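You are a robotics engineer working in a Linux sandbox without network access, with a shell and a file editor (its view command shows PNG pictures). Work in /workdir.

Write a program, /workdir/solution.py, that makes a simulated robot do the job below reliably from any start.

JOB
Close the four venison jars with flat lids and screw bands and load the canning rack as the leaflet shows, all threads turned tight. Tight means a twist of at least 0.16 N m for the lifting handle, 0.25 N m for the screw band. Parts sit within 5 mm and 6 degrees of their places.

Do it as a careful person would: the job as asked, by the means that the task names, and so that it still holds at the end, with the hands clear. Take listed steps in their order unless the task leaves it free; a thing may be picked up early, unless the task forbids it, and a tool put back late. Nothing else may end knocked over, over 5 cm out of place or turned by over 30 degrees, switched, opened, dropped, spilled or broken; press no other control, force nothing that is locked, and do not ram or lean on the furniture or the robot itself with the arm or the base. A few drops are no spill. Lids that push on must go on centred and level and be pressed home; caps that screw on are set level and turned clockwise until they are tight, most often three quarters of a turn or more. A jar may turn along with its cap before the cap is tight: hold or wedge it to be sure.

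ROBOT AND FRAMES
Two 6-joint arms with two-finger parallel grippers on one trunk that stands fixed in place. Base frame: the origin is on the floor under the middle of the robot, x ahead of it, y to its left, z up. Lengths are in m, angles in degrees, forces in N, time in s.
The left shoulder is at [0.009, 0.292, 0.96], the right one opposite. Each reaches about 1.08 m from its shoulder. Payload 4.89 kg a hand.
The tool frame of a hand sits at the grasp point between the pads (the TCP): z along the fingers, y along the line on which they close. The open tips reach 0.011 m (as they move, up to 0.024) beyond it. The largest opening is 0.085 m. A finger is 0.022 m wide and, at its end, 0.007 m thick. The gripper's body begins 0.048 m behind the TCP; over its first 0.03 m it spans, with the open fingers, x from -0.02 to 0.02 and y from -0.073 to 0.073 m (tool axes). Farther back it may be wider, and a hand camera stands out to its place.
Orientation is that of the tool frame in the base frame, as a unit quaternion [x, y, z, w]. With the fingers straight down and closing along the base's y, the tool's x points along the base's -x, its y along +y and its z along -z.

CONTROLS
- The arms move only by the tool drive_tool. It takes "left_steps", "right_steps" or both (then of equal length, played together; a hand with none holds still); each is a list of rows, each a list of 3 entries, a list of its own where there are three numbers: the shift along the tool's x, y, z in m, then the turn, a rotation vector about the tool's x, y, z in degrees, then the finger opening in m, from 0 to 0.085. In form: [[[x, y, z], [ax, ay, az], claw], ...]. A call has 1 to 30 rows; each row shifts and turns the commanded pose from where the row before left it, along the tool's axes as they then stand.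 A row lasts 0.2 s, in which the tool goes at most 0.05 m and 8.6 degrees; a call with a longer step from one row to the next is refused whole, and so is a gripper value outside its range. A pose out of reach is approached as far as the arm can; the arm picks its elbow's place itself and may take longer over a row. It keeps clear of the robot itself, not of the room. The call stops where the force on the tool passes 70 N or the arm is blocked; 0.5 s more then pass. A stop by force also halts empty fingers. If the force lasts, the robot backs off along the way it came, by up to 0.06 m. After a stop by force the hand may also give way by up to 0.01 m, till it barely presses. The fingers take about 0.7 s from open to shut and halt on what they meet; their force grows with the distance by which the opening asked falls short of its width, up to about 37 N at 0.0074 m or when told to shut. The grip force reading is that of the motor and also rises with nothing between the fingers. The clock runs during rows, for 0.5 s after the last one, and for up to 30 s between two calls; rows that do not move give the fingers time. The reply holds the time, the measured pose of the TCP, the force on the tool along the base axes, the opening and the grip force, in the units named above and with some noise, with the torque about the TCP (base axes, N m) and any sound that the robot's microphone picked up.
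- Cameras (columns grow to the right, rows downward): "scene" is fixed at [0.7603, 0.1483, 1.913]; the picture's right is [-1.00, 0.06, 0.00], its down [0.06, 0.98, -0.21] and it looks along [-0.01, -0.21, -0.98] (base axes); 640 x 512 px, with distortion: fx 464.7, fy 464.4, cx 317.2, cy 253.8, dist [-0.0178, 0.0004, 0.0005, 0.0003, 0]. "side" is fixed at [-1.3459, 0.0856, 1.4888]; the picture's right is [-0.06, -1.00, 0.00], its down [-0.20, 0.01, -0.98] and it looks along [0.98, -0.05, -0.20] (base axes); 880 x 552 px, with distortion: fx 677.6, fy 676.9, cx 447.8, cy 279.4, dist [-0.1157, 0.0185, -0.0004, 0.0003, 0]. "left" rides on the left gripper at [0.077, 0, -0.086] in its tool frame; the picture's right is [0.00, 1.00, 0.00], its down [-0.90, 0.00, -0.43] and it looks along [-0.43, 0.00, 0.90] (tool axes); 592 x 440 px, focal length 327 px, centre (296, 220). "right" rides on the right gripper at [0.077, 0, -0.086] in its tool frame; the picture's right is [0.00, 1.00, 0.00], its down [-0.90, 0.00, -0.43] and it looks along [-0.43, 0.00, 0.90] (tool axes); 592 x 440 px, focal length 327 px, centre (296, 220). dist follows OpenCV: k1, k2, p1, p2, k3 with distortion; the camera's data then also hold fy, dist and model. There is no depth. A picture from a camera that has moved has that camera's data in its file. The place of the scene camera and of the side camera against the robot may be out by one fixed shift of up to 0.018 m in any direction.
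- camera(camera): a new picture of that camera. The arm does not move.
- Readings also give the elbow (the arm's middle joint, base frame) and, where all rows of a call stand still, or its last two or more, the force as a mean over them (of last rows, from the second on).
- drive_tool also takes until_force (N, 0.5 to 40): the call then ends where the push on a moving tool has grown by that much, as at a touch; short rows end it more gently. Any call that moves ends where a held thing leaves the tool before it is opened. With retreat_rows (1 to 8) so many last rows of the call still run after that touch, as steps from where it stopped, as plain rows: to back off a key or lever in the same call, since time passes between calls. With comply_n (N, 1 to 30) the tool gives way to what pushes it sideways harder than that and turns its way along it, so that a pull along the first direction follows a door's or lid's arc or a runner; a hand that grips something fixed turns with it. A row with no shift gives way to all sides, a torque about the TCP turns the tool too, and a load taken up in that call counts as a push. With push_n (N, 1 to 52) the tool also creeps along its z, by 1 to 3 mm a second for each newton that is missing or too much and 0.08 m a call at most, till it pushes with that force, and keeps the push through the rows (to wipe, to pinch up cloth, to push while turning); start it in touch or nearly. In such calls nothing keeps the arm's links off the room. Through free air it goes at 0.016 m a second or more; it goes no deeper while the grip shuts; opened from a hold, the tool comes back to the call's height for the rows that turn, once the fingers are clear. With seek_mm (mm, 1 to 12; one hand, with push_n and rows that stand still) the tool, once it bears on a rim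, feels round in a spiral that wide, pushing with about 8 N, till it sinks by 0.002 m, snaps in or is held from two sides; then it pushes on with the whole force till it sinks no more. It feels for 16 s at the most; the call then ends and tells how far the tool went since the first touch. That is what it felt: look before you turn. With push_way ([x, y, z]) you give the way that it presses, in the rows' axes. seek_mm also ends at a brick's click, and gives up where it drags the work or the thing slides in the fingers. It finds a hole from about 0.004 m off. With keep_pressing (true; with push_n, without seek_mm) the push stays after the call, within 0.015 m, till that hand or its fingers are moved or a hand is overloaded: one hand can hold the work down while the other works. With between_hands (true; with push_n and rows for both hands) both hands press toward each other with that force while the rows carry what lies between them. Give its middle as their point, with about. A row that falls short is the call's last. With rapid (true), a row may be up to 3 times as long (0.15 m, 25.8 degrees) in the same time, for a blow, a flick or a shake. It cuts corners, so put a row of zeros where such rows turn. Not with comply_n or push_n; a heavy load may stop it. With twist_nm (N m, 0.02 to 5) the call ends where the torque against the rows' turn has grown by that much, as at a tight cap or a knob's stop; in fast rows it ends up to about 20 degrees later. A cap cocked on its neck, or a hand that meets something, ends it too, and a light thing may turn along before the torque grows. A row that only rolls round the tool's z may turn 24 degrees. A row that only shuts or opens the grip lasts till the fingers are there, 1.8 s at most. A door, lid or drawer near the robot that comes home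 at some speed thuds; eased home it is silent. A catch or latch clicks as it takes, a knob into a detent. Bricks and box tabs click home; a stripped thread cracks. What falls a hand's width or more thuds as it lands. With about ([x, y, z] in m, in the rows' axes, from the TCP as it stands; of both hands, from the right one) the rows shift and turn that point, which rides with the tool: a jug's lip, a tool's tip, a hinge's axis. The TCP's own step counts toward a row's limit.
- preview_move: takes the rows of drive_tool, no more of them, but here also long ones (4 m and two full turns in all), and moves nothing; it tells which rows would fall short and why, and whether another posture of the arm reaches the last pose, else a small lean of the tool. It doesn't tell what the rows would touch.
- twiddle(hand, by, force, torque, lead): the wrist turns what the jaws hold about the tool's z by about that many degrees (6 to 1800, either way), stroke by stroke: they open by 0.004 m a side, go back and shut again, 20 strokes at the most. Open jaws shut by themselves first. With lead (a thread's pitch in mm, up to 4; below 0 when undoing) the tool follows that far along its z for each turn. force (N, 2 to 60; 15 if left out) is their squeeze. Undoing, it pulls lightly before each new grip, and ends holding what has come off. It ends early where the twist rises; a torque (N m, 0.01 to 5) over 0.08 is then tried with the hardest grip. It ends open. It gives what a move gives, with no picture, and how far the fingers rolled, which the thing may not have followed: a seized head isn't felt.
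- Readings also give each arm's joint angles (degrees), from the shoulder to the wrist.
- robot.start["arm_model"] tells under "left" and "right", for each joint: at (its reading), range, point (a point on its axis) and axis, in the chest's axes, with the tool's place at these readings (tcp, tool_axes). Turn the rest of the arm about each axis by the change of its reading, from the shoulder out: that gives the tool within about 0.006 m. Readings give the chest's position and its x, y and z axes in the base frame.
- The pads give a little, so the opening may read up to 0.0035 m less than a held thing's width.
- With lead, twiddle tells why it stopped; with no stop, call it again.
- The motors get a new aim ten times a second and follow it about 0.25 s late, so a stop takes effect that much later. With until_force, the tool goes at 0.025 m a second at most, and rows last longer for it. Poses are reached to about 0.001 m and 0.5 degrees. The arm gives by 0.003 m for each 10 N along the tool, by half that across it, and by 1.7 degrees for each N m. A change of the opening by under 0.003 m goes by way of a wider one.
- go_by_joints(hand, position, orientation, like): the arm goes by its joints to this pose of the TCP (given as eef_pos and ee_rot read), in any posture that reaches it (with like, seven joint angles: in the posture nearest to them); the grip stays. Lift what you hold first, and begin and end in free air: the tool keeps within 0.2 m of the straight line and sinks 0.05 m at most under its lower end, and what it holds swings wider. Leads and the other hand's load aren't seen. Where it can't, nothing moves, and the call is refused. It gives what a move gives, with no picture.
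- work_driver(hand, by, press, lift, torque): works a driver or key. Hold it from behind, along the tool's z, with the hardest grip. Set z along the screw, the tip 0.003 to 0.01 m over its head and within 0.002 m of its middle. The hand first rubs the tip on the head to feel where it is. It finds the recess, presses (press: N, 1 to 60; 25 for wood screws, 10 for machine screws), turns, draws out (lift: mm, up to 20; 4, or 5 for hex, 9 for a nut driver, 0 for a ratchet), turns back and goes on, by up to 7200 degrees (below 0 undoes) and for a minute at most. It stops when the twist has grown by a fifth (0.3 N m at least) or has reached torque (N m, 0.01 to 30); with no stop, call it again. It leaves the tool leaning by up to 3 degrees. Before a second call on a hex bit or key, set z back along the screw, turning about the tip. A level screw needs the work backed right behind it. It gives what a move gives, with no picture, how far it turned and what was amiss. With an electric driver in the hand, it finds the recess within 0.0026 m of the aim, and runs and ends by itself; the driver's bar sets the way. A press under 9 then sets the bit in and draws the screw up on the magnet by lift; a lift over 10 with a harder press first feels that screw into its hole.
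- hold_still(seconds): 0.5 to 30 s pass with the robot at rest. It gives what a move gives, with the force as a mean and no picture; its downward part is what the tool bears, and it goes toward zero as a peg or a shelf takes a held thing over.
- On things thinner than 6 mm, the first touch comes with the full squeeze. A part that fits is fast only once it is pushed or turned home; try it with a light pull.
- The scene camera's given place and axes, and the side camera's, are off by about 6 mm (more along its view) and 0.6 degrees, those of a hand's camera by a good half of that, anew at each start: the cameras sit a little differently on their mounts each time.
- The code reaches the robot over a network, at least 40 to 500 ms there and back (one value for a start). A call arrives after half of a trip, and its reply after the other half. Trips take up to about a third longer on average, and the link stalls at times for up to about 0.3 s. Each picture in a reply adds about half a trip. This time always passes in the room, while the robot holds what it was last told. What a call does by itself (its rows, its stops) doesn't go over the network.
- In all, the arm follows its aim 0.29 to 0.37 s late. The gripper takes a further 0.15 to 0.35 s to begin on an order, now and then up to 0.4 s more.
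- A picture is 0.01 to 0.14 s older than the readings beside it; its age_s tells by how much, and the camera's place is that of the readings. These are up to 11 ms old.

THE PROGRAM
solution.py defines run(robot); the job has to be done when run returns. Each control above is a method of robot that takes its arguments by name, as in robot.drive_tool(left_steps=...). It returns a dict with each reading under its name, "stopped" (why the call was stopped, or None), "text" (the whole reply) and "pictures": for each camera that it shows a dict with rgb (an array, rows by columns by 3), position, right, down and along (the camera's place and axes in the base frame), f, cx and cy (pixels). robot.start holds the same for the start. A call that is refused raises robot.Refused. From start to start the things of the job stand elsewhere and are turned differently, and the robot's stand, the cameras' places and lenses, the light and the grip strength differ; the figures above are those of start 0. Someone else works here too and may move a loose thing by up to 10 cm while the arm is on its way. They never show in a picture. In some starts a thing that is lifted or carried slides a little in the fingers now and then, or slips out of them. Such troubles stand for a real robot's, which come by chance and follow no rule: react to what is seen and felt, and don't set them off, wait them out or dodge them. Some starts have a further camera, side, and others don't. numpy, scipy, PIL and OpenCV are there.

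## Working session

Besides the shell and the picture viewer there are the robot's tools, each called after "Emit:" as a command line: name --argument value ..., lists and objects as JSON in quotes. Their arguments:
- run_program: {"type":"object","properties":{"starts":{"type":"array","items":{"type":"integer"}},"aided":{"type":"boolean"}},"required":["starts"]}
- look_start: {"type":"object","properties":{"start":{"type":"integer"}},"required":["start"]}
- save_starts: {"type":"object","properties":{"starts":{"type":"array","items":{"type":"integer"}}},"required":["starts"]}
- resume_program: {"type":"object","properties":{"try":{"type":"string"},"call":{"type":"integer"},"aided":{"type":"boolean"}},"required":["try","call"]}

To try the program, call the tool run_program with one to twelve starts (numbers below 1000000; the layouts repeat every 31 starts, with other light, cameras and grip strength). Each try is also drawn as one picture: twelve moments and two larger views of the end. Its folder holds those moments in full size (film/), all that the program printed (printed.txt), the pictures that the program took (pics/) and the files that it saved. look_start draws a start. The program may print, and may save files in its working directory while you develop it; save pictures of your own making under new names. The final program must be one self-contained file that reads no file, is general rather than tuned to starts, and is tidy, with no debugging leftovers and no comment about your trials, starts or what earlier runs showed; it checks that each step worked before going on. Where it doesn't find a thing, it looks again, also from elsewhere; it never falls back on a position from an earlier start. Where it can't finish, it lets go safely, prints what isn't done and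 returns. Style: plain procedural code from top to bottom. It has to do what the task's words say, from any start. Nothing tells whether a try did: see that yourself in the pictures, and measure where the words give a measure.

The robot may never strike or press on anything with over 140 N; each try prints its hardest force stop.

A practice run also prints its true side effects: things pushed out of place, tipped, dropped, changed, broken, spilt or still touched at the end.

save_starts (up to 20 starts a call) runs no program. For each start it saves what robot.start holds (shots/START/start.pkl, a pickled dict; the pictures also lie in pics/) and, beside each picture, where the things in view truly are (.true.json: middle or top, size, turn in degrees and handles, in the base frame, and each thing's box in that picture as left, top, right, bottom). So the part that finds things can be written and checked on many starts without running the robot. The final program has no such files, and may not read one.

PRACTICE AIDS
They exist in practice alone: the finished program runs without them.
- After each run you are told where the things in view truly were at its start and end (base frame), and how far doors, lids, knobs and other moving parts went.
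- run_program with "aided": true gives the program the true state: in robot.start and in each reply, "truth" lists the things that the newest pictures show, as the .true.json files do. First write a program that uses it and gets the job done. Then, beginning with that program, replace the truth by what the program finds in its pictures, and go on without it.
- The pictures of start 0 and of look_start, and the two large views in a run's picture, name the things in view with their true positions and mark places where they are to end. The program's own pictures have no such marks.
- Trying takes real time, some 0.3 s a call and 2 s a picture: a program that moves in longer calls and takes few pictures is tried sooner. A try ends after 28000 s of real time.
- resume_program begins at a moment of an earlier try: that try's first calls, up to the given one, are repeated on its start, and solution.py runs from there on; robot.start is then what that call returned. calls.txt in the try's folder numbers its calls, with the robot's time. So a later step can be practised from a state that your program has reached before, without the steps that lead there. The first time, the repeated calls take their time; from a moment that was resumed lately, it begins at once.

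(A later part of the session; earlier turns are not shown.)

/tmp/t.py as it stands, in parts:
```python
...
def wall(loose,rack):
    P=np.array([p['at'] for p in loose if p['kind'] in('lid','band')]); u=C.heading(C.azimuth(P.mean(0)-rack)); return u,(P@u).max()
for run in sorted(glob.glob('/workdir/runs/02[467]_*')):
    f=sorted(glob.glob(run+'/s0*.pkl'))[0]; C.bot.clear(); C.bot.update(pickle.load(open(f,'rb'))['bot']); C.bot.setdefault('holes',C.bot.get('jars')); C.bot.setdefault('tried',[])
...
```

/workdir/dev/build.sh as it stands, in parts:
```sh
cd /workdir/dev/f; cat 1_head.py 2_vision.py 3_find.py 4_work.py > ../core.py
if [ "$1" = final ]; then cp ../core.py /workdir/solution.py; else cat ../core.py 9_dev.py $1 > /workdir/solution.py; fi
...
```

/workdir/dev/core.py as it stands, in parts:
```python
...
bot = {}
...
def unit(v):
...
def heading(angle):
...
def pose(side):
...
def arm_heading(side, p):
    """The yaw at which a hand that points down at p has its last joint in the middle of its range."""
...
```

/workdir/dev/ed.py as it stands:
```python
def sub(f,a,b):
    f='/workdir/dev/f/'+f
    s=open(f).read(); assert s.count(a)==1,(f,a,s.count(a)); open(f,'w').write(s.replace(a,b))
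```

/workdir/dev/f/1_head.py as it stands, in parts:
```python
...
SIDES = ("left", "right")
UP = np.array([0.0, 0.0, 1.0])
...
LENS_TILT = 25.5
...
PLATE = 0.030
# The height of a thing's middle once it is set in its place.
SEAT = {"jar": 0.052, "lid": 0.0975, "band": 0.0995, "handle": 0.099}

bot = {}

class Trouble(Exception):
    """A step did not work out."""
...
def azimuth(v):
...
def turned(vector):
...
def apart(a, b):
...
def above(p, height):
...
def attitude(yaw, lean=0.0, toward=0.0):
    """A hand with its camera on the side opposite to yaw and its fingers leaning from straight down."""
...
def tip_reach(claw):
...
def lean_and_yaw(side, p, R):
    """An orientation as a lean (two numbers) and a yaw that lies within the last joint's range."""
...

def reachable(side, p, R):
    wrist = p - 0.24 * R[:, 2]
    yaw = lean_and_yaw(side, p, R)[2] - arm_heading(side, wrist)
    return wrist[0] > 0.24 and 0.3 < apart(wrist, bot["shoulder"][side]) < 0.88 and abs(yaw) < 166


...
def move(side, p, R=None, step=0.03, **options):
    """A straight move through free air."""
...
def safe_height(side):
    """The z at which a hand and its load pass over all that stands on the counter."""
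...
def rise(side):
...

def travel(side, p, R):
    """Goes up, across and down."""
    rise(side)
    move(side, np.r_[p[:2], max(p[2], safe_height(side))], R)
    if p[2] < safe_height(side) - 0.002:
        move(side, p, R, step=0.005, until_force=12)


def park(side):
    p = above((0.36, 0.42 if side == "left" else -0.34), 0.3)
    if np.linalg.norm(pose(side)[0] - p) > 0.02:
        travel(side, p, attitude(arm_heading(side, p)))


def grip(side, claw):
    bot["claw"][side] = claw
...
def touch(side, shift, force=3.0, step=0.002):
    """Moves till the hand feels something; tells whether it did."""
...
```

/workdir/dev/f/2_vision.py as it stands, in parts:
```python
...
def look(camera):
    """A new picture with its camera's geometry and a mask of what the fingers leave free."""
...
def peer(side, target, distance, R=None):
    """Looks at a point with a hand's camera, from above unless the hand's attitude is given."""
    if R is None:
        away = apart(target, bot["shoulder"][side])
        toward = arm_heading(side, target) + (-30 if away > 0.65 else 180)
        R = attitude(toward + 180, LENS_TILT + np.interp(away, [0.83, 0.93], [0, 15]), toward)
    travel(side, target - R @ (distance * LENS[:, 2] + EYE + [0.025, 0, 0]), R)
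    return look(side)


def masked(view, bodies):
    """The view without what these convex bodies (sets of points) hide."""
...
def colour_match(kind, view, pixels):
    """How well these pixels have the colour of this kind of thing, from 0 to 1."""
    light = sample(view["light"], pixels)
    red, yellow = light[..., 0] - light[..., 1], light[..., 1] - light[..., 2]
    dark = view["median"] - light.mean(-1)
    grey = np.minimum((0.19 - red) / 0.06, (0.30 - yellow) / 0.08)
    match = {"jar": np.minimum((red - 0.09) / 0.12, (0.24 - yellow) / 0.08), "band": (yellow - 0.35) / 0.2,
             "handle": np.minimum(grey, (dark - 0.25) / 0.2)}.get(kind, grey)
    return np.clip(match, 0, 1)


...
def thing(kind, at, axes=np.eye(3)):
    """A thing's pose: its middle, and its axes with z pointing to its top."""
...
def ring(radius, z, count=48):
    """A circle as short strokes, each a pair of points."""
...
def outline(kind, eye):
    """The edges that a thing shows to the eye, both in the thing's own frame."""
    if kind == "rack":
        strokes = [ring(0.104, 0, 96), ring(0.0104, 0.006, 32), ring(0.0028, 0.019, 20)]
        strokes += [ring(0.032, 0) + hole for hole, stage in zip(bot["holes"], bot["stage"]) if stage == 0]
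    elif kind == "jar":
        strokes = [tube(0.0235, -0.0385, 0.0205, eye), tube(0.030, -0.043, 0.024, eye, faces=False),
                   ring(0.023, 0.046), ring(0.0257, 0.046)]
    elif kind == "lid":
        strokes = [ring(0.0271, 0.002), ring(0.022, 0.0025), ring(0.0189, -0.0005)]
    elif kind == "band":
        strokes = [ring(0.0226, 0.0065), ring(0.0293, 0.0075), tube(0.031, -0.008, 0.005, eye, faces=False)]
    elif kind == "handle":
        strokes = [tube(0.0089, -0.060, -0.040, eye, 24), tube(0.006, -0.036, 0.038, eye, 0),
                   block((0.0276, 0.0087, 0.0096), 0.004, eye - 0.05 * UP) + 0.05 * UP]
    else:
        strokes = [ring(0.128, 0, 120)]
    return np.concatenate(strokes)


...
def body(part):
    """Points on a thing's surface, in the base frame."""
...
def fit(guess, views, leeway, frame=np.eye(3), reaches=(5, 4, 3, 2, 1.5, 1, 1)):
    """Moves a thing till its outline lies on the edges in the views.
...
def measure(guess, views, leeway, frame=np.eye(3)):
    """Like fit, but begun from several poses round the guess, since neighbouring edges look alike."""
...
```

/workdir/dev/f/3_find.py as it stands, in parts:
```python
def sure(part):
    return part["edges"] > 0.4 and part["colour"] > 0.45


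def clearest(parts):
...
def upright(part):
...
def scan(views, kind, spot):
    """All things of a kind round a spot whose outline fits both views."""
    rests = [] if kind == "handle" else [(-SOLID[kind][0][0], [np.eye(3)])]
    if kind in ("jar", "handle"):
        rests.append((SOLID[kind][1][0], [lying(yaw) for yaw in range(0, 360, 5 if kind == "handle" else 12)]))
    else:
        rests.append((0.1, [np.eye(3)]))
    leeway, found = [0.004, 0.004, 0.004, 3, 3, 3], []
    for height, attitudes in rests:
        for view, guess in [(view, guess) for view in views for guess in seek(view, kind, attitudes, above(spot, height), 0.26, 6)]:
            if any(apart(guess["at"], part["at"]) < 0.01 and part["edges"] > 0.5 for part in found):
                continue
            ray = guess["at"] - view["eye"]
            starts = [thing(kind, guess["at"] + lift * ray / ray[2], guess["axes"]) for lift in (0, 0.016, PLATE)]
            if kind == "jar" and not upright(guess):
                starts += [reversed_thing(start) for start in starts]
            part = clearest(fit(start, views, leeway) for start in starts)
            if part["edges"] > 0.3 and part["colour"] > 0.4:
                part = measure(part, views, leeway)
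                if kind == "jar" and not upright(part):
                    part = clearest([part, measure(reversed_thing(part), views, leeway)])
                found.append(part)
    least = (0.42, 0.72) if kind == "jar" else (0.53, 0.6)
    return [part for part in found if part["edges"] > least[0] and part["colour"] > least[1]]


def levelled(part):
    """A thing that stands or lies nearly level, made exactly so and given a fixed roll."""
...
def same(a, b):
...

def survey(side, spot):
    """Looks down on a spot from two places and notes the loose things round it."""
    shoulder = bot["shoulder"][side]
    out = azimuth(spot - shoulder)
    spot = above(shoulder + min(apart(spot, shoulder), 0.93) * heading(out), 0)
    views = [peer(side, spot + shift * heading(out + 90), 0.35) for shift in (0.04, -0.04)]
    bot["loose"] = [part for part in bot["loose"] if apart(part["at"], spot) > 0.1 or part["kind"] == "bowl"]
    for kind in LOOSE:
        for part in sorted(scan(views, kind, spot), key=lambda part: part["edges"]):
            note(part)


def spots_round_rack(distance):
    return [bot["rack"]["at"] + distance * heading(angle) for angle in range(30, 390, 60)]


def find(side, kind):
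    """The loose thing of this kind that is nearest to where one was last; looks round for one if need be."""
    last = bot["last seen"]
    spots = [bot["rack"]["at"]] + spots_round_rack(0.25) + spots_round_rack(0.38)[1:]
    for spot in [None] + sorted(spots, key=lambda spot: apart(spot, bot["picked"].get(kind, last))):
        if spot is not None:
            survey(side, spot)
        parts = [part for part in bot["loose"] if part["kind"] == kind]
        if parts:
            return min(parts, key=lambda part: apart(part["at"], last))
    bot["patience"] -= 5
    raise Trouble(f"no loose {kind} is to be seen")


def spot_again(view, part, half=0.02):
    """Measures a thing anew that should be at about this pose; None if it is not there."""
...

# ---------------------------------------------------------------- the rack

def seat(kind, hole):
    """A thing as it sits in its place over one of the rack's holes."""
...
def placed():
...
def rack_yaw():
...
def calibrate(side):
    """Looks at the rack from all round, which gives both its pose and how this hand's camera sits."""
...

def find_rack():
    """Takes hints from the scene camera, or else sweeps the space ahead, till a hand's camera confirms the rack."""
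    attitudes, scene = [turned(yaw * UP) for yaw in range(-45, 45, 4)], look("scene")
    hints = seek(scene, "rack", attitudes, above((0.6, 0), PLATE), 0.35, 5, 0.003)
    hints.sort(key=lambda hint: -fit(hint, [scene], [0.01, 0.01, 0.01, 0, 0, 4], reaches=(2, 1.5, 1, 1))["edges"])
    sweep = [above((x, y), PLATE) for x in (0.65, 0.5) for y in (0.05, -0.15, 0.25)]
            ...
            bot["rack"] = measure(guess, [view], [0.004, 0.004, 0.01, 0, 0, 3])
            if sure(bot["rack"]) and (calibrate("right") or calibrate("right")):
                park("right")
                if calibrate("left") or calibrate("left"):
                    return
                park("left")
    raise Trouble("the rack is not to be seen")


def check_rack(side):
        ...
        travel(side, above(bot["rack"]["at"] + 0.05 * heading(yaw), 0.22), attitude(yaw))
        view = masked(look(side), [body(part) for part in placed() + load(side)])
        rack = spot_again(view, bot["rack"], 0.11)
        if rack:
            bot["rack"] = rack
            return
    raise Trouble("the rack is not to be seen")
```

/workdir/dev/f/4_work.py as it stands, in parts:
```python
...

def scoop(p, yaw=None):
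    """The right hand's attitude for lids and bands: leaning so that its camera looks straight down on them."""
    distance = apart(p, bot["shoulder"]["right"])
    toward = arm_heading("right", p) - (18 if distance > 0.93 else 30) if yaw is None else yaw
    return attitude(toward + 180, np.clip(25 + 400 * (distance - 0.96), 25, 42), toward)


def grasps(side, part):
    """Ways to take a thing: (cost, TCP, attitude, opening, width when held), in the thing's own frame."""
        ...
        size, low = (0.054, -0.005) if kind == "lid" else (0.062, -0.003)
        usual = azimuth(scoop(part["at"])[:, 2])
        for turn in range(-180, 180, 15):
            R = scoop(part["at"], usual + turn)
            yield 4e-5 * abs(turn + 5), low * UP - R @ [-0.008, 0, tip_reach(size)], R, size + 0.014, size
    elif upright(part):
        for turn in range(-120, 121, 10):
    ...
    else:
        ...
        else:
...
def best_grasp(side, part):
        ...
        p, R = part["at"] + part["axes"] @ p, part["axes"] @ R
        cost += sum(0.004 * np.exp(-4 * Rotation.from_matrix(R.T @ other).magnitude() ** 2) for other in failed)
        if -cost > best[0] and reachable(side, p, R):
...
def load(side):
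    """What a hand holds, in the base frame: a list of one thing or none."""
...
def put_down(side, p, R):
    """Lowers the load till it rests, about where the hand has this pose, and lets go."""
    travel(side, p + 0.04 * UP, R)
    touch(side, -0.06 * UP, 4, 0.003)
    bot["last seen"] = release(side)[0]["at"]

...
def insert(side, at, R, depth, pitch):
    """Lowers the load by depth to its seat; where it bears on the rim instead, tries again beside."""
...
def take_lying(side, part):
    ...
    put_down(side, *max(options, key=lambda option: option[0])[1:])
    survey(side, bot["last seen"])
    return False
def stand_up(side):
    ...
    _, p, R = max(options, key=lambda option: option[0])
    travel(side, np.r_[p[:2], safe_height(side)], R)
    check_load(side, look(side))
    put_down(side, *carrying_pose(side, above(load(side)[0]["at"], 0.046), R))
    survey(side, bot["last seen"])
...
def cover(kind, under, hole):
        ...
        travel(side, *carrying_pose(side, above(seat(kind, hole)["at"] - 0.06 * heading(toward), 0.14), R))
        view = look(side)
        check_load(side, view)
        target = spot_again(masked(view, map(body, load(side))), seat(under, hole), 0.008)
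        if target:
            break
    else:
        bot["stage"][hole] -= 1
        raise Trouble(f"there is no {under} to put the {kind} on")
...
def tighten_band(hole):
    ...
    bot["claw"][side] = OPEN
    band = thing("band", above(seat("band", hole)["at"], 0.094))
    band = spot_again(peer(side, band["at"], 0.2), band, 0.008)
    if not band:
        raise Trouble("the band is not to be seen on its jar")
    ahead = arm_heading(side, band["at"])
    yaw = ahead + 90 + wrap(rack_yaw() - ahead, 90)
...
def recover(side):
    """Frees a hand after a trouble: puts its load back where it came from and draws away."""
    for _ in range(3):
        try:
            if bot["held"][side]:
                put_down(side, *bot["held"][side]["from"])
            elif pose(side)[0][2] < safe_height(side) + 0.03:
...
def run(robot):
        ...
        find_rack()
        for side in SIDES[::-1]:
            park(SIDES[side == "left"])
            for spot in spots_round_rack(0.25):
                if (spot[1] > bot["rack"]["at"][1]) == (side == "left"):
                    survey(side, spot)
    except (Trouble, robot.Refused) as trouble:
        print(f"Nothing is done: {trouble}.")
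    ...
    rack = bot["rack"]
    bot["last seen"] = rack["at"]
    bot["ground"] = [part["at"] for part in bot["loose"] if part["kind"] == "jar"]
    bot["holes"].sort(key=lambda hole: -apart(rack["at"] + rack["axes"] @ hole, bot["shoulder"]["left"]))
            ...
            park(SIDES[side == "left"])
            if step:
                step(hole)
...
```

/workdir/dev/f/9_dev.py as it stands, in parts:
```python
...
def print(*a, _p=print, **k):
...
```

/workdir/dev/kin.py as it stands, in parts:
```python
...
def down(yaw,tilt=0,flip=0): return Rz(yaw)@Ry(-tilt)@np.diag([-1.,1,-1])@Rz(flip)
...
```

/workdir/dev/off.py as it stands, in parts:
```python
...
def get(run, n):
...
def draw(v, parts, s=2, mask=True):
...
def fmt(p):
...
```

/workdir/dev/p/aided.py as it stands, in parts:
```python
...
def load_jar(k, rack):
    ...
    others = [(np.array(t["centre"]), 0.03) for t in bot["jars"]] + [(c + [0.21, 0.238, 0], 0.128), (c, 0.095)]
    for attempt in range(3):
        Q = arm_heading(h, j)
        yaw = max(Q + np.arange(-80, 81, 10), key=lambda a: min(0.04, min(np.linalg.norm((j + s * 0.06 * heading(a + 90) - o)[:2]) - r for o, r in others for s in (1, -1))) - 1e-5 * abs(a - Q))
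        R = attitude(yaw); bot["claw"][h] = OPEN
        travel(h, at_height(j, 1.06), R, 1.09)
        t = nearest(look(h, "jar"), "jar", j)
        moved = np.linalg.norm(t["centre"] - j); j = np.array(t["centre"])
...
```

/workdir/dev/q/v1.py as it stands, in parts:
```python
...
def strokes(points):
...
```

```bash
cd /workdir; sed -i "s/02\[467\]_/02[67]_/" /tmp/t.py; python /tmp/t.py
```

```text
/026_start0 -44.2 rack yaw 0 lim-rack 0.376 default -0.056
/026_start1 -46.6 rack yaw 0 lim-rack 0.371 default -0.052
026_start10 -41.3 rack yaw 1 lim-rack 0.383 default -0.054
026_start11 -40.5 rack yaw 6 lim-rack 0.38 default -0.061
026_start12 -38.3 rack yaw 0 lim-rack 0.384 default -0.092
026_start13 -42.9 rack yaw 4 lim-rack 0.379 default -0.051
026_start14 -43.7 rack yaw -1 lim-rack 0.371 default -0.037
026_start15 -39.8 rack yaw -3 lim-rack 0.364 default -0.055
/026_start5 -41.3 rack yaw 1 lim-rack 0.385 default -0.062
/026_start7 -39.5 rack yaw 3 lim-rack 0.383 default -0.074
/026_start8 -43.0 rack yaw 4 lim-rack 0.38 default -0.041
/026_start9 -46.5 rack yaw 0 lim-rack 0.377 default -0.014
027_start16 -42.8 rack yaw 2 lim-rack 0.368 default -0.036
lid [ 0.9176 -0.2345  0.9221] az 88 tilt 17.2 e 0.59 c 1.00 72.72396465970346 at goal 0.0955544228064027
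   blocked [ 0.841  -0.2002  1.0786] 0.022
027_start17 -42.6 rack yaw -3 lim-rack 0.378 default -0.067
   blocked [ 0.6692 -0.4064  1.1424] -0.018
027_start18 -45.3 rack yaw 0 lim-rack 0.378 default -0.081
   blocked [ 0.6667 -0.3917  1.1408] -0.014
027_start19 -38.3 rack yaw 1 lim-rack 0.367 default -0.063
027_start20 -38.9 rack yaw -4 lim-rack 0.378 default -0.024
027_start21 -47.4 rack yaw 0 lim-rack 0.389 default -0.028
```

```bash
cd /workdir; python - <<'E'
import cv2,numpy as np,glob
a=cv2.imread('shots/3/pics/000_side.png'); b=cv2.imread('shots/9/pics/000_scene.png'); c=cv2.imread('shots/17/pics/000_scene.png')
a=cv2.resize(a,None,fx=512/552,fy=512/552)
cv2.imwrite('/tmp/a.png',np.hstack([a,b,c]))
E
cat > /tmp/u.py <<'E'
import json,glob,numpy as np
for s in range(31):
    T=json.load(open(f'/workdir/shots/{s}/pics/000_scene.true.json'))['things']
    r=[t for t in T if 'rack' in t['name']][0]; L=[t for t in T if 'lid' in t['name']]; B=[t for t in T if 'band' in t['name']]
    y=np.radians(r['yaw']); u=np.array([np.cos(y),np.sin(y),0]); v=np.array([-u[1],u[0],0])
    f=lambda t:(int(round((np.array(t['centre'])-r['centre'])@u*1000)),int(round((np.array(t['centre'])-r['centre'])@v*1000)))
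    if s%2: print(s,r['centre'][:2],r['yaw'],[t['yaw'] for t in L][:1],sorted(f(t) for t in L)[-2:],sorted(f(t) for t in B))
E
python /tmp/u.py
```

```text
1 [0.586, -0.008] -45.0 [-37.0] [(359, 106), (371, 19)] [(170, -89), (173, -2), (257, -88), (368, -110)]
3 [0.686, 0.023] -45.0 [-45.0] [(374, 112), (375, 24)] [(156, -115), (166, 46), (265, -108), (374, -131)]
5 [0.564, -0.016] -44.0 [-39.0] [(373, 121), (381, 33)] [(180, -77), (181, 77), (290, -99), (388, -77)]
7 [0.643, 0.047] -41.0 [-54.0] [(361, 28), (381, 114)] [(157, -89), (167, 51), (252, -139), (359, -82)]
9 [0.622, 0.098] -45.0 [-46.0] [(377, 9), (378, 98)] [(171, -98), (185, 42), (261, -114), (355, -106)]
11 [0.644, 0.052] -38.0 [-49.0] [(366, -9), (383, 78)] [(179, -83), (189, 40), (257, -104), (357, -127)]
13 [0.646, 0.06] -41.0 [-37.0] [(372, 85), (379, -3)] [(187, -117), (188, 109), (286, -101), (375, -128)]
15 [0.612, 0.017] -48.0 [-42.0] [(330, 165), (340, 77)] [(158, 27), (180, -61), (271, -86), (373, -31)]
17 [0.616, -0.046] -48.0 [-38.0] [(359, 131), (375, 44)] [(168, 34), (183, -97), (279, -86), (379, -66)]
19 [0.636, 0.033] -44.0 [-37.0] [(352, 147), (362, 59)] [(161, -49), (162, 57), (262, -90), (372, -89)]
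21 [0.622, 0.098] -45.0 [-46.0] [(374, -4), (375, 85)] [(151, -100), (161, 49), (284, -105), (384, -105)]
23 [0.526, 0.009] -46.0 [-39.0] [(363, 132), (373, 45)] [(158, 49), (178, -56), (293, -71), (380, -67)]
25 [0.622, 0.098] -45.0 [-50.0] [(359, 2), (366, 90)] [(160, -116), (170, -1), (246, -132), (356, -105)]
27 [0.622, 0.099] -45.0 [-53.0] [(348, 31), (360, 118)] [(151, 33), (165, -83), (279, -66), (375, -112)]
29 [0.657, -0.008] -45.0 [-39.0] [(339, 134), (349, 46)] [(156, 59), (168, -94), (262, -70), (368, -106)]
```

View /tmp/a.png

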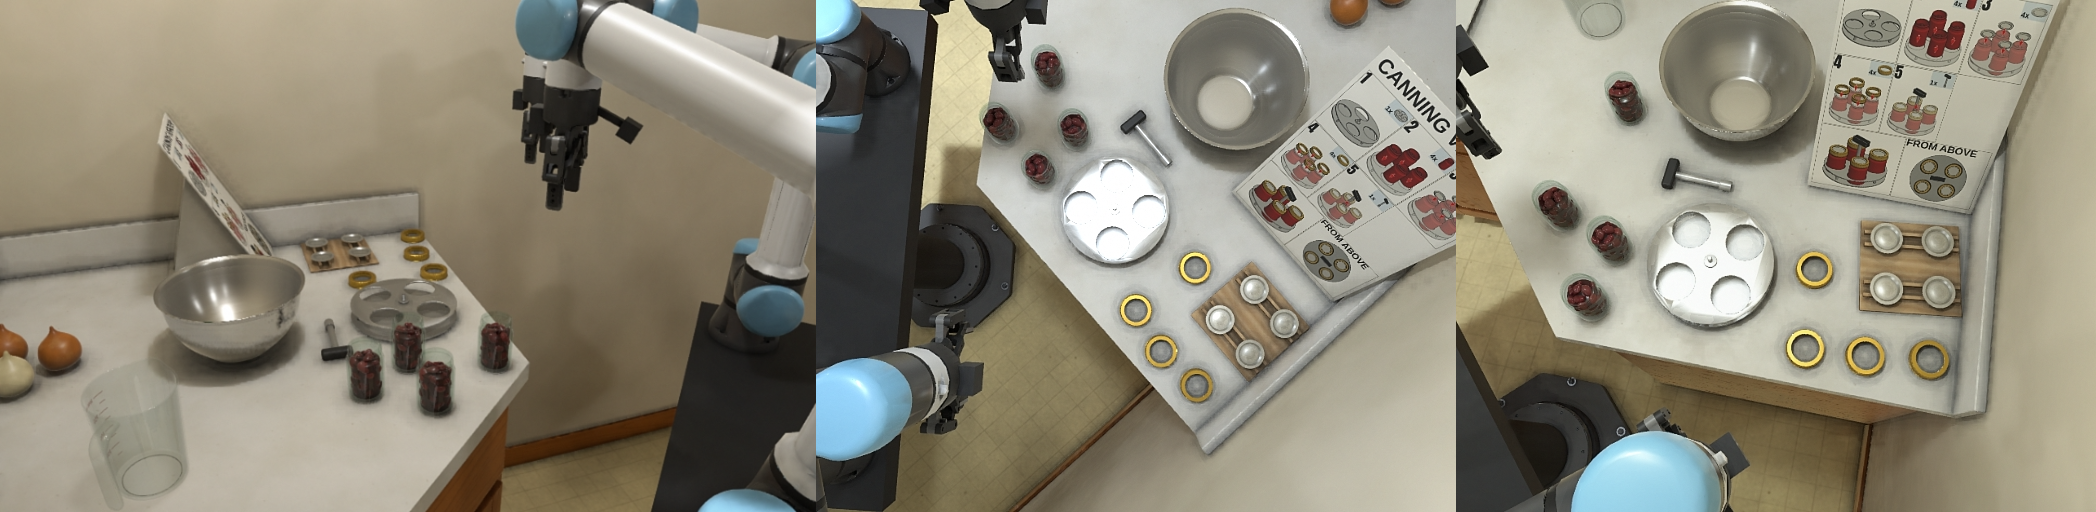

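```bash
cd /workdir; sed -i 's/u=C.heading(C.azimuth(P.mean(0)-rack)); return u,(P@u).max()/u=C.heading(C.rack_yaw()-45); return u,rack@u/' /tmp/t.py; python /tmp/t.py; grep -n "v079" runs/027_start17/log.txt; python - <<'E'
import pickle,numpy as np,sys
sys.path.insert(0,'/workdir/dev')
from off import *
for n in (79,15,16,17,18,19,20):
  d=pickle.load(open(glob.glob(f'/workdir/runs/027_start17/v{n:03d}*pkl')[0],'rb')); C.bot.update(d['bot']); C.bot['now']=d['r']
  p,R=C.pose('right'); w=p-0.24*R[:,2]; right=C.heading(C.arm_heading('right',w)-90); e=w-0.1*C.unit(np.cross(right,R[:,2]))+0.127*right
  print(n,p,d['r']['right_joint angles'],d['r']['right_elbow'],e,(e-C.bot['rack']['at'])@C.heading(C.rack_yaw()-45))
E
```

```text
/026_start0 -45.2 rack yaw 0 lim-rack 0.0 default 0.321
/026_start1 -45.1 rack yaw 0 lim-rack 0.0 default 0.317
026_start10 -44.2 rack yaw 1 lim-rack 0.0 default 0.338
026_start11 -38.7 rack yaw 6 lim-rack 0.0 default 0.316
026_start12 -45.0 rack yaw 0 lim-rack 0.0 default 0.305
026_start13 -40.9 rack yaw 4 lim-rack 0.0 default 0.324
026_start14 -46.2 rack yaw -1 lim-rack 0.0 default 0.345
026_start15 -47.7 rack yaw -3 lim-rack 0.0 default 0.32
/026_start5 -44.4 rack yaw 1 lim-rack 0.0 default 0.327
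/026_start7 -41.6 rack yaw 3 lim-rack 0.0 default 0.314
/026_start8 -40.7 rack yaw 4 lim-rack 0.0 default 0.335
/026_start9 -45.1 rack yaw 0 lim-rack 0.0 default 0.36
027_start16 -42.5 rack yaw 2 lim-rack 0.0 default 0.331
lid [ 0.9176 -0.2345  0.9221] az 88 tilt 17.2 e 0.59 c 1.00 72.72396465970346 at goal 0.461682634950632
   blocked [ 0.841  -0.2002  1.0786] 0.388
027_start17 -47.8 rack yaw -3 lim-rack 0.0 default 0.319
   blocked [ 0.6692 -0.4064  1.1424] 0.389
027_start18 -45.3 rack yaw 0 lim-rack 0.0 default 0.297
   blocked [ 0.6667 -0.3917  1.1408] 0.364
027_start19 -43.6 rack yaw 1 lim-rack 0.0 default 0.317
027_start20 -49.4 rack yaw -4 lim-rack 0.0 default 0.364
027_start21 -45.3 rack yaw 0 lim-rack 0.0 default 0.357
203:[812.0 1167] look v079_right_survey
79 [ 0.6704 -0.3956  1.1418] [-10.4, 32.4, 0.0, 45.1, 51.8, 89.8, -0.1] [0.2855, -0.4539, 1.3199] [ 0.6609 -0.5238  1.4014] 0.3846176902533459
15 [ 0.4264 -0.1184  1.1441] [23.1, 10.6, 0.0, 75.3, 60.4, 90.2, 0.1] [0.1274, -0.3815, 1.3765] [ 0.4883 -0.2294  1.4038] 0.05025258017736326
16 [ 0.4781 -0.1912  1.142 ] [12.3, 10.9, 0.0, 75.3, 60.7, 89.9, -0.1] [0.1347, -0.3974, 1.3749] [ 0.5179 -0.3129  1.4017] 0.1320303101370936
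17 [ 0.6605 -0.2553  1.1421] [3.0, 34.8, 0.0, 41.3, 50.4, 90.3, -0.2] [0.3013, -0.4006, 1.3091] [ 0.681  -0.3802  1.4017] 0.29144269134812467
18 [ 0.6803 -0.3379  1.1419] [-5.0, 35.0, 0.0, 41.0, 50.7, 89.6, -0.1] [0.3061, -0.4353, 1.3106] [ 0.681  -0.4672  1.4016] 0.35588923187540267
19 [ 0.767  -0.1159  1.1442] [18.0, 27.8, 0.0, 63.4, 111.9, 105.2, -146.1] [0.247, -0.3516, 1.335] [ 0.6204 -0.2312  1.3259] 0.1403006896994423
20 [ 0.7945 -0.1856  1.1427] [12.3, 27.8, 0.0, 63.9, 112.8, 104.7, -146.2] [0.2522, -0.3719, 1.3362] [ 0.6355 -0.288   1.323 ] 0.19252501084158158
```

```bash
cd /workdir/dev; cp -r f f_027; cat > /tmp/e.py <<'E'
from ed import sub
# --- moving
sub('1_head.py','''def reachable(side, p, R):
    wrist = p - 0.24 * R[:, 2]
    yaw = lean_and_yaw(side, p, R)[2] - arm_heading(side, wrist)
    return wrist[0] > 0.24 and 0.3 < apart(wrist, bot["shoulder"][side]) < 0.88 and abs(yaw) < 166
''','''def wall_gap(side, p, R):
    """How far the forearm's end stays short of the last lids and bands, behind which the wall begins."""
    wrist, (way, limit) = p - 0.24 * R[:, 2], bot["wall"]
    across = heading(arm_heading(side, wrist) - 90)
    return limit - (wrist - 0.1 * unit(np.cross(across, R[:, 2])) + (0.127 if side == "right" else -0.127) * across) @ way


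def reachable(side, p, R):
    wrist = p - 0.24 * R[:, 2]
    yaw = lean_and_yaw(side, p, R)[2] - arm_heading(side, wrist)
    in_range = 0.3 < apart(wrist, bot["shoulder"][side]) < 0.88 and abs(yaw) < 166
    return in_range and wrist[0] > 0.24 and wall_gap(side, p, R) > 0.025
''')
sub('1_head.py','''def travel(side, p, R):
    """Goes up, across and down."""
    rise(side)
''','''def home(side):
    return above((0.36, 0.42 if side == "left" else -0.34), 0.3)


def park(side):
    if np.linalg.norm(pose(side)[0] - home(side)) > 0.02:
        rise(side)
        move(side, home(side), attitude(arm_heading(side, home(side))))


def travel(side, p, R):
    """Goes up, across and down, with the other arm out of the way."""
    park("right" if side == "left" else "left")
    rise(side)
''')
sub('1_head.py','''def park(side):
    p = above((0.36, 0.42 if side == "left" else -0.34), 0.3)
    if np.linalg.norm(pose(side)[0] - p) > 0.02:
        travel(side, p, attitude(arm_heading(side, p)))


''','')
# --- vision
sub('2_vision.py','(-30 if away > 0.65 else 180)','(-30 if away > 0.47 else 180)')
sub('2_vision.py','''    match = {"jar": np.minimum((red - 0.09) / 0.12, (0.24 - yellow) / 0.08), "band": (yellow - 0.35) / 0.2,
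''','''    glare = light.max(-1) > np.log(260)
    match = {"jar": np.minimum((red - 0.09) / 0.12, (0.24 - yellow) / 0.08),
             "band": np.maximum((yellow - 0.35) / 0.2, 0.4 * glare),
''')
sub('2_vision.py','''        strokes += [ring(0.032, 0) + hole for hole, stage in zip(bot["holes"], bot["stage"]) if stage == 0]
''','''        for hole, stage in zip(bot["holes"], bot["stage"]):
            band = hole + (BAND_HOME - PLATE) * UP
            if stage == 0:
                strokes.append(ring(0.032, 0) + hole)
            elif stage > 2:
                strokes.append(outline("band", eye - band) + band)
''')
sub('1_head.py','''"handle": 0.099}
''','''"handle": 0.099}
BAND_HOME = 0.094
''')
# --- finding
sub('3_find.py','''    return part["edges"] > 0.4 and part["colour"] > 0.45
''','''    return part["edges"] > (0.34 if part["kind"] == "jar" else 0.42) and part["colour"] > 0.45
''')
sub('3_find.py','''            part = clearest(fit(start, views, leeway) for start in starts)
''','''            part = clearest(fit(start, views, leeway) for start in starts)
            if kind == "jar" and part["edges"] < 0.42 and not any(same(part, other) for other in found):
                ways = range(0, 360, 60) if upright(guess) else azimuth(guess["axes"][:, 0]) + np.array([0, 180])
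                starts = [thing(kind, start["at"], turned(22 * heading(way)) @ start["axes"])
                          for start in starts for way in ways]
                part = clearest([part] + [fit(start, views, leeway) for start in starts])
''')
sub('3_find.py','''def survey(side, spot):
    """Looks down on a spot from two places and notes the loose things round it."""
    shoulder''','''def survey(spot):
    """Looks down on a spot from two places and notes the loose things round it."""
    side = "left" if spot[1] > bot["rack"]["at"][1] else "right"
    shoulder''')
sub('3_find.py','''def spots_round_rack(distance):
    return [bot["rack"]["at"] + distance * heading(angle) for angle in range(30, 390, 60)]


def find(side, kind):''','''def spots_round_rack(distance, first):
    return [bot["rack"]["at"] + distance * heading(angle) for angle in range(first, first + 360, 60)]


def find(kind):''')
sub('3_find.py','''    spots = [bot["rack"]["at"]] + spots_round_rack(0.25) + spots_round_rack(0.38)[1:]
''','''    spots = spots_round_rack(0.1, 0)[::2] + spots_round_rack(0.25, 0) + [bot["rack"]["at"] + 0.36 * heading(80)]
''')
sub('3_find.py','''            survey(side, spot)
        parts''','''            survey(spot)
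        parts''')
sub('3_find.py','''    if kind == "rack":
        yaws = range(-44, 45, 4) if 0 in bot["stage"] else [0]
''','''    if kind == "rack":
        yaws = range(-44, 45, 4) if 0 in bot["stage"] else [0, -3, 3] if max(bot["stage"]) > 2 else [0]
''')
sub('3_find.py','''            if sure(bot["rack"]) and (calibrate("right") or calibrate("right")):
                park("right")
                if calibrate("left") or calibrate("left"):
                    return
                park("left")
''','''            if sure(bot["rack"]) and all(calibrate(side) or calibrate(side) for side in ("right", "left")):
                return
''')
sub('3_find.py','''        view = masked(look(side), [body(part) for part in placed() + load(side)])
        rack = spot_again(view, bot["rack"], 0.11)
        if rack:
            bot["rack"] = rack
            return
''','''        view = look(side)
        bare = masked(view, [body(part) for part in placed() + load(side)])
        rack = spot_again(view if min(bot["stage"]) > 2 else bare, bot["rack"], 0.11)
        if rack:
            bot["rack"] = fit(rack, [bare], [0.002, 0.002, 0, 0, 0, 0], reaches=(2, 1.5, 1, 1))
            return
''')
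sub('3_find.py','''# ---------------------------------------------------------------- the rack
''','''def look_for(side, part, half):
    """Like spot_again, from straight above and then from aslant."""
    for shift in ((0, 0, 0), (-0.05, 0.04, 0.02), (0.05, -0.04, 0.02)):
        seen = spot_again(peer(side, part["at"] + shift, 0.2), part, half)
        if seen:
            return seen
    raise Trouble(f"a {part['kind']} is not to be seen in its place")


# ---------------------------------------------------------------- the rack
''')
# --- work
sub('4_work.py','''def scoop(p, yaw=None):
    """The right hand's attitude for lids and bands: leaning so that its camera looks straight down on them."""
    distance = apart(p, bot["shoulder"]["right"])
    toward = arm_heading("right", p) - (18 if distance > 0.93 else 30) if yaw is None else yaw
    return attitude(toward + 180, np.clip(25 + 400 * (distance - 0.96), 25, 42), toward)


''','')
sub('4_work.py','''        usual = azimuth(scoop(part["at"])[:, 2])
        for turn in range(-180, 180, 15):
            R = scoop(part["at"], usual + turn)
            yield 4e-5 * abs(turn + 5), low * UP - R @ [-0.008, 0, tip_reach(size)], R, size + 0.014, size
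''','''        away = apart(part["at"], bot["shoulder"][side])
        least = min(LENS_TILT + 400 * max(away - 0.96, 0), 42)
        for lean in (least, (least + 42) / 2, 42):
            for turn in range(-180, 180, 15):
                toward = arm_heading(side, part["at"]) - (18 if away > 0.93 else 30) + turn
                R = attitude(toward + 180, lean, toward)
                cost = 4e-5 * (abs(turn + 5) + lean - least)
                yield cost, low * UP - R @ [-0.008, 0, tip_reach(size)], R, size + 0.014, size
''')
sub('4_work.py','''        cost += sum(0.004''','''        cost += 0.1 * max(0.07 - wall_gap(side, p, R), 0)
        cost += sum(0.004''')
sub('4_work.py','''    travel(side, p + 0.04 * UP, R)
    touch(side, -0.06 * UP, 4, 0.003)
''','''    travel(side, np.r_[p[:2], safe_height(side)], R)
    touch(side, (p[2] - 0.02 - pose(side)[0][2]) * UP, 4, 0.004)
''')
s=open('/workdir/dev/f/4_work.py').read()
s=s.replace('survey(side, bot["last seen"])','survey(bot["last seen"])').replace('find(side, ','find(')
open('/workdir/dev/f/4_work.py','w').write(s)
sub('4_work.py','''    band = thing("band", above(seat("band", hole)["at"], 0.094))
    band = spot_again(peer(side, band["at"], 0.2), band, 0.008)
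    if not band:
        raise Trouble("the band is not to be seen on its jar")
''','''    band = look_for(side, thing("band", above(seat("band", hole)["at"], BAND_HOME)), 0.008)
''')
sub('4_work.py','''    for _ in range(3):
        try:
            if bot["held"][side]:
''','''    for attempt in range(3):
        try:
            if attempt:
                move(side, pose(side)[0] + 0.04 * unit(home(side) - pose(side)[0]))
            if bot["held"][side]:
''')
sub('4_work.py','''        for side in SIDES[::-1]:
            park(SIDES[side == "left"])
            for spot in spots_round_rack(0.25):
                if (spot[1] > bot["rack"]["at"][1]) == (side == "left"):
                    survey(side, spot)
''','''        for spot in spots_round_rack(0.25, 210):
            survey(spot)
        closures = np.array([find("lid")["at"]] + [part["at"] for part in bot["loose"] if part["kind"] in ("lid", "band")])
        way = heading(azimuth(closures.mean(0) - bot["rack"]["at"]))
        bot["wall"] = way, (closures @ way).max()
''')
sub('4_work.py','''        find_rack()
''','''        find_rack()
        bot["last seen"] = bot["rack"]["at"]
''')
sub('4_work.py','''    bot["last seen"] = rack["at"]
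''','')
sub('4_work.py','''            park(SIDES[side == "left"])
            if step:''','''            if step:''')
E
PYTHONPATH=/workdir/dev python /tmp/e.py && bash build.sh; cat > /tmp/t.py <<'E'
import sys,time; sys.path.insert(0,'/workdir/dev')
from off import *
def pair(run,n,kind):
    a=get(run,n); b=get(run,n+1); 
    spot=C.above((a['eye']+b['eye'])/2,0); t=time.time(); r=C.scan([a,b],kind,spot)
    print(run,n,round(time.time()-t),'s'); [print('   ',fmt(C.levelled(p))) for p in r]; return a,b,r
a,b,r=pair('027_start19',37,'jar'); print([(t['centre'],t['tilt']) for t in a['truth'] if 'jar' in t['name']])
cv2.imwrite('/tmp/a.png',np.hstack([draw(a,r,1),draw(b,r,1)]))
for n in (21,23,25): pair('026_start5',n,'jar')
for n in (118,121,124):
    v=get('027_start20',n); hole=C.bot['stage'].index(min(C.bot['stage']))
    print(fmt(C.spot_again(v,C.thing('band',C.above(C.seat('band',hole)['at'],0.094)),0.008)))
for f in sorted(glob.glob('/workdir/runs/026*/v*checkrack.pkl')):
    v=get(None,f)
    if min(C.bot['stage'])<4: continue
    bare=C.masked(v,[C.body(p) for p in C.placed()]); tr=[t for t in v['truth'] if 'rack' in t['name']][0]['centre']
    r=C.spot_again(v,C.bot['rack'],0.11); q=C.fit(r,[bare],[0.002,0.002,0,0,0,0],reaches=(2,1.5,1,1))
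    g=C.measure(C.thing('rack',C.bot['rack']['at']+[0.02,0.02,0],C.bot['rack']['axes']),[v],[0.004,0.004,0.001,0,0,3])
    print(f[14:31],fmt(r),((r['at']-tr)*1000)[:2].round(1),((q['at']-tr)*1000)[:2].round(1),'prior',((C.bot['rack']['at']-tr)*1000)[:2].round(1),'false',round(g['edges'],2))
E
python /tmp/t.py
```

```text
1122 ../core.py
027_start19 37 13 s
    jar [0.7005 0.0347 0.9646] az -180 tilt 0.0 e 0.50 c 0.95
[([0.671, 0.131, 0.974], 91), ([0.7, 0.036, 0.966], 0), ([0.472, 0.285, 0.96], 0), ([0.61, 0.329, 0.96], 0)]
026_start5 21 12 s
026_start5 23 16 s
    jar [0.5846 0.3329 0.9599] az -180 tilt 0.0 e 0.55 c 0.87
    jar [0.5044 0.152  0.959 ] az -180 tilt 0.0 e 0.49 c 0.87
    jar [0.5046 0.1521 0.959 ] az -180 tilt 0.0 e 0.49 c 0.87
    jar [0.419  0.2076 0.9598] az -171 tilt 5.7 e 0.49 c 0.85
026_start5 25 9 s
    jar [0.3971 0.0958 0.9592] az -180 tilt 0.0 e 0.51 c 0.97
    jar [0.5059 0.1526 0.9592] az -180 tilt 0.0 e 0.56 c 0.89
    jar [0.4197 0.2082 0.9593] az -180 tilt 0.0 e 0.54 c 0.84
band [0.6324 0.1103 1.0072] az -180 tilt 0.0 e 0.58 c 0.75
band [0.5024 0.1225 1.0071] az -180 tilt 0.0 e 0.55 c 0.63
band [0.5025 0.1224 1.0076] az -180 tilt 0.0 e 0.53 c 0.61
026_start0/v097_l rack [ 0.6575 -0.0071  0.9442] az -180 tilt 0.0 e 0.54 c 1.00 [0.5 0.9] [-0.2  0.7] prior [-0.5  0.8] false 0.18
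026_start1/v095_l rack [ 0.5889 -0.0088  0.9429] az -180 tilt 0.0 e 0.48 c 0.91 [ 1.9 -1.8] [ 0.1 -0.9] prior [-0.7 -0.9] false 0.19
026_start1/v096_l rack [ 0.587  -0.0073  0.9441] az -180 tilt 0.0 e 0.52 c 0.93 [ 0.  -0.3] [-0.2 -0.2] prior [-0.7 -0.9] false 0.2
026_start1/v097_l rack [ 0.5869 -0.0078  0.9443] az -180 tilt 0.0 e 0.55 c 0.93 [-0.1 -0.8] [-0.4 -0.6] prior [-0.7 -0.9] false 0.17
026_start1/v100_l rack [ 0.5886 -0.0084  0.9435] az -180 tilt 0.0 e 0.48 c 0.93 [ 1.6 -1.4] [-0.3 -0.6] prior [-0.7 -0.9] false 0.19
026_start10/v094_ rack [0.6365 0.1071 0.9424] az -180 tilt 0.0 e 0.50 c 1.00 [2.5 0.1] [1.4 0.5] prior [-0.3 -0. ] false 0.2
026_start11/v091_ rack [0.6442 0.0526 0.9426] az -180 tilt 0.0 e 0.46 c 1.00 [0.2 0.6] [-0.5  0.2] prior [-1.  -0.1] false 0.16
026_start11/v092_ rack [0.6446 0.0537 0.9421] az -180 tilt 0.0 e 0.45 c 1.00 [0.6 1.7] [-0.5  0.2] prior [-1.  -0.1] false 0.18
026_start11/v093_ rack [0.6462 0.0536 0.9439] az -180 tilt 0.0 e 0.46 c 1.00 [2.2 1.6] [0.2 0.4] prior [-1.  -0.1] false 0.16
026_start11/v096_ rack [0.6443 0.0525 0.9426] az -180 tilt 0.0 e 0.46 c 1.00 [0.3 0.5] [-0.3  0.2] prior [-1.  -0.1] false 0.16
026_start12/v091_ rack [ 0.6596 -0.0088  0.943 ] az -180 tilt 0.0 e 0.59 c 1.00 [ 2.6 -0.8] [ 0.3 -0.2] prior [-0.  -0.2] false 0.22
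026_start13/v106_ rack [0.6471 0.0601 0.9446] az -180 tilt 0.0 e 0.58 c 1.00 [1.1 0.1] [-0.2  0.1] prior [-0.8 -0.2] false 0.21
026_start14/v091_ rack [0.6108 0.1568 0.945 ] az -180 tilt 0.0 e 0.55 c 1.00 [1.8 0.8] [0.3 0.4] prior [0.3 0.3] false 0.18
026_start15/v091_ rack [0.6153 0.0166 0.9444] az -180 tilt 0.0 e 0.53 c 1.00 [ 3.3 -0.4] [ 1.8 -0.7] prior [ 0.2 -0.4] false 0.2
026_start15/v092_ rack [0.6155 0.0168 0.945 ] az -180 tilt 0.0 e 0.54 c 1.00 [ 3.5 -0.2] [1.  0.1] prior [ 0.2 -0.4] false 0.2
026_start5/v091_l rack [ 0.5659 -0.0152  0.9461] az -180 tilt 0.0 e 0.49 c 1.00 [ 0.9 -0.2] [-0.7  0.2] prior [-0.9 -0.2] false 0.2
026_start5/v092_l rack [ 0.5672 -0.0154  0.9449] az -180 tilt 0.0 e 0.47 c 1.00 [ 2.2 -0.4] [-0.1 -0.2] prior [-0.9 -0.2] false 0.2
026_start7/v094_l rack [0.645  0.0485 0.9419] az -180 tilt 0.0 e 0.56 c 1.00 [2.  1.5] [0.9 0.3] prior [0.  0.1] false 0.18
026_start7/v095_l rack [0.6443 0.0474 0.9438] az -180 tilt 0.0 e 0.50 c 1.00 [1.3 0.4] [0.7 0.1] prior [0.  0.1] false 0.18
026_start7/v096_l rack [0.6441 0.0475 0.9437] az -180 tilt 0.0 e 0.53 c 1.00 [1.1 0.5] [0.6 0.1] prior [0.  0.1] false 0.15
026_start7/v099_l rack [0.6449 0.0485 0.9421] az -180 tilt 0.0 e 0.56 c 1.00 [1.9 1.5] [0.8 0.3] prior [0.  0.1] false 0.18
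026_start7/v100_l rack [0.6445 0.0475 0.944 ] az -180 tilt 0.0 e 0.49 c 1.00 [1.5 0.5] [0.8 0.4] prior [0.  0.1] false 0.17
026_start7/v101_l rack [0.6441 0.0476 0.9435] az -180 tilt 0.0 e 0.52 c 1.00 [1.1 0.6] [0.6 0.2] prior [0.  0.1] false 0.17
026_start7/v104_l rack [0.6446 0.0485 0.9426] az -180 tilt 0.0 e 0.56 c 1.00 [1.6 1.5] [0.7 0.4] prior [0.  0.1] false 0.17
026_start7/v105_l rack [0.6442 0.0472 0.944 ] az -180 tilt 0.0 e 0.50 c 1.00 [1.2 0.2] [0.5 0.1] prior [0.  0.1] false 0.17
026_start7/v106_l rack [0.6441 0.0477 0.9439] az -180 tilt 0.0 e 0.53 c 1.00 [1.1 0.7] [0.5 0.3] prior [0.  0.1] false 0.15
026_start7/v109_l rack [0.6447 0.0486 0.9422] az -180 tilt 0.0 e 0.56 c 1.00 [1.7 1.6] [0.7 0.6] prior [0.  0.1] false 0.18
026_start7/v110_l rack [0.6444 0.0474 0.9442] az -180 tilt 0.0 e 0.49 c 1.00 [1.4 0.4] [0.6 0.2] prior [0.  0.1] false 0.17
026_start7/v111_l rack [0.6442 0.0475 0.9438] az -180 tilt 0.0 e 0.52 c 1.00 [1.2 0.5] [0.7 0.1] prior [0.  0.1] false 0.16
026_start7/v114_l rack [0.6448 0.0485 0.9419] az -180 tilt 0.0 e 0.55 c 1.00 [1.8 1.5] [0.7 0.4] prior [0.  0.1] false 0.18
026_start7/v115_l rack [0.6445 0.0475 0.9441] az -180 tilt 0.0 e 0.50 c 1.00 [1.5 0.5] [0.7 0.3] prior [0.  0.1] false 0.18
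026_start7/v116_l rack [0.6442 0.0476 0.9436] az -180 tilt 0.0 e 0.52 c 1.00 [1.2 0.6] [0.7 0.4] prior [0.  0.1] false 0.17
026_start7/v119_l rack [0.6447 0.0485 0.9425] az -180 tilt 0.0 e 0.56 c 1.00 [1.7 1.5] [0.6 0.3] prior [0.  0.1] false 0.18
026_start7/v120_l rack [0.6444 0.0474 0.9442] az -180 tilt 0.0 e 0.49 c 1.00 [1.4 0.4] [0.7 0.2] prior [0.  0.1] false 0.17
026_start8/v091_l rack [0.579  0.0558 0.9462] az -180 tilt 0.0 e 0.50 c 1.00 [1.  0.8] [0.1 0.3] prior [-0.6 -0.2] false 0.21
026_start9/v091_l rack [0.6233 0.0978 0.9426] az -180 tilt 0.0 e 0.52 c 1.00 [ 1.3 -1.2] [-0.3 -0.5] prior [-0.4 -0.5] false 0.23
026_start9/v092_l rack [0.6238 0.0994 0.9422] az -180 tilt 0.0 e 0.52 c 1.00 [1.8 0.4] [-0.1 -0.3] prior [-0.4 -0.5] false 0.24
```

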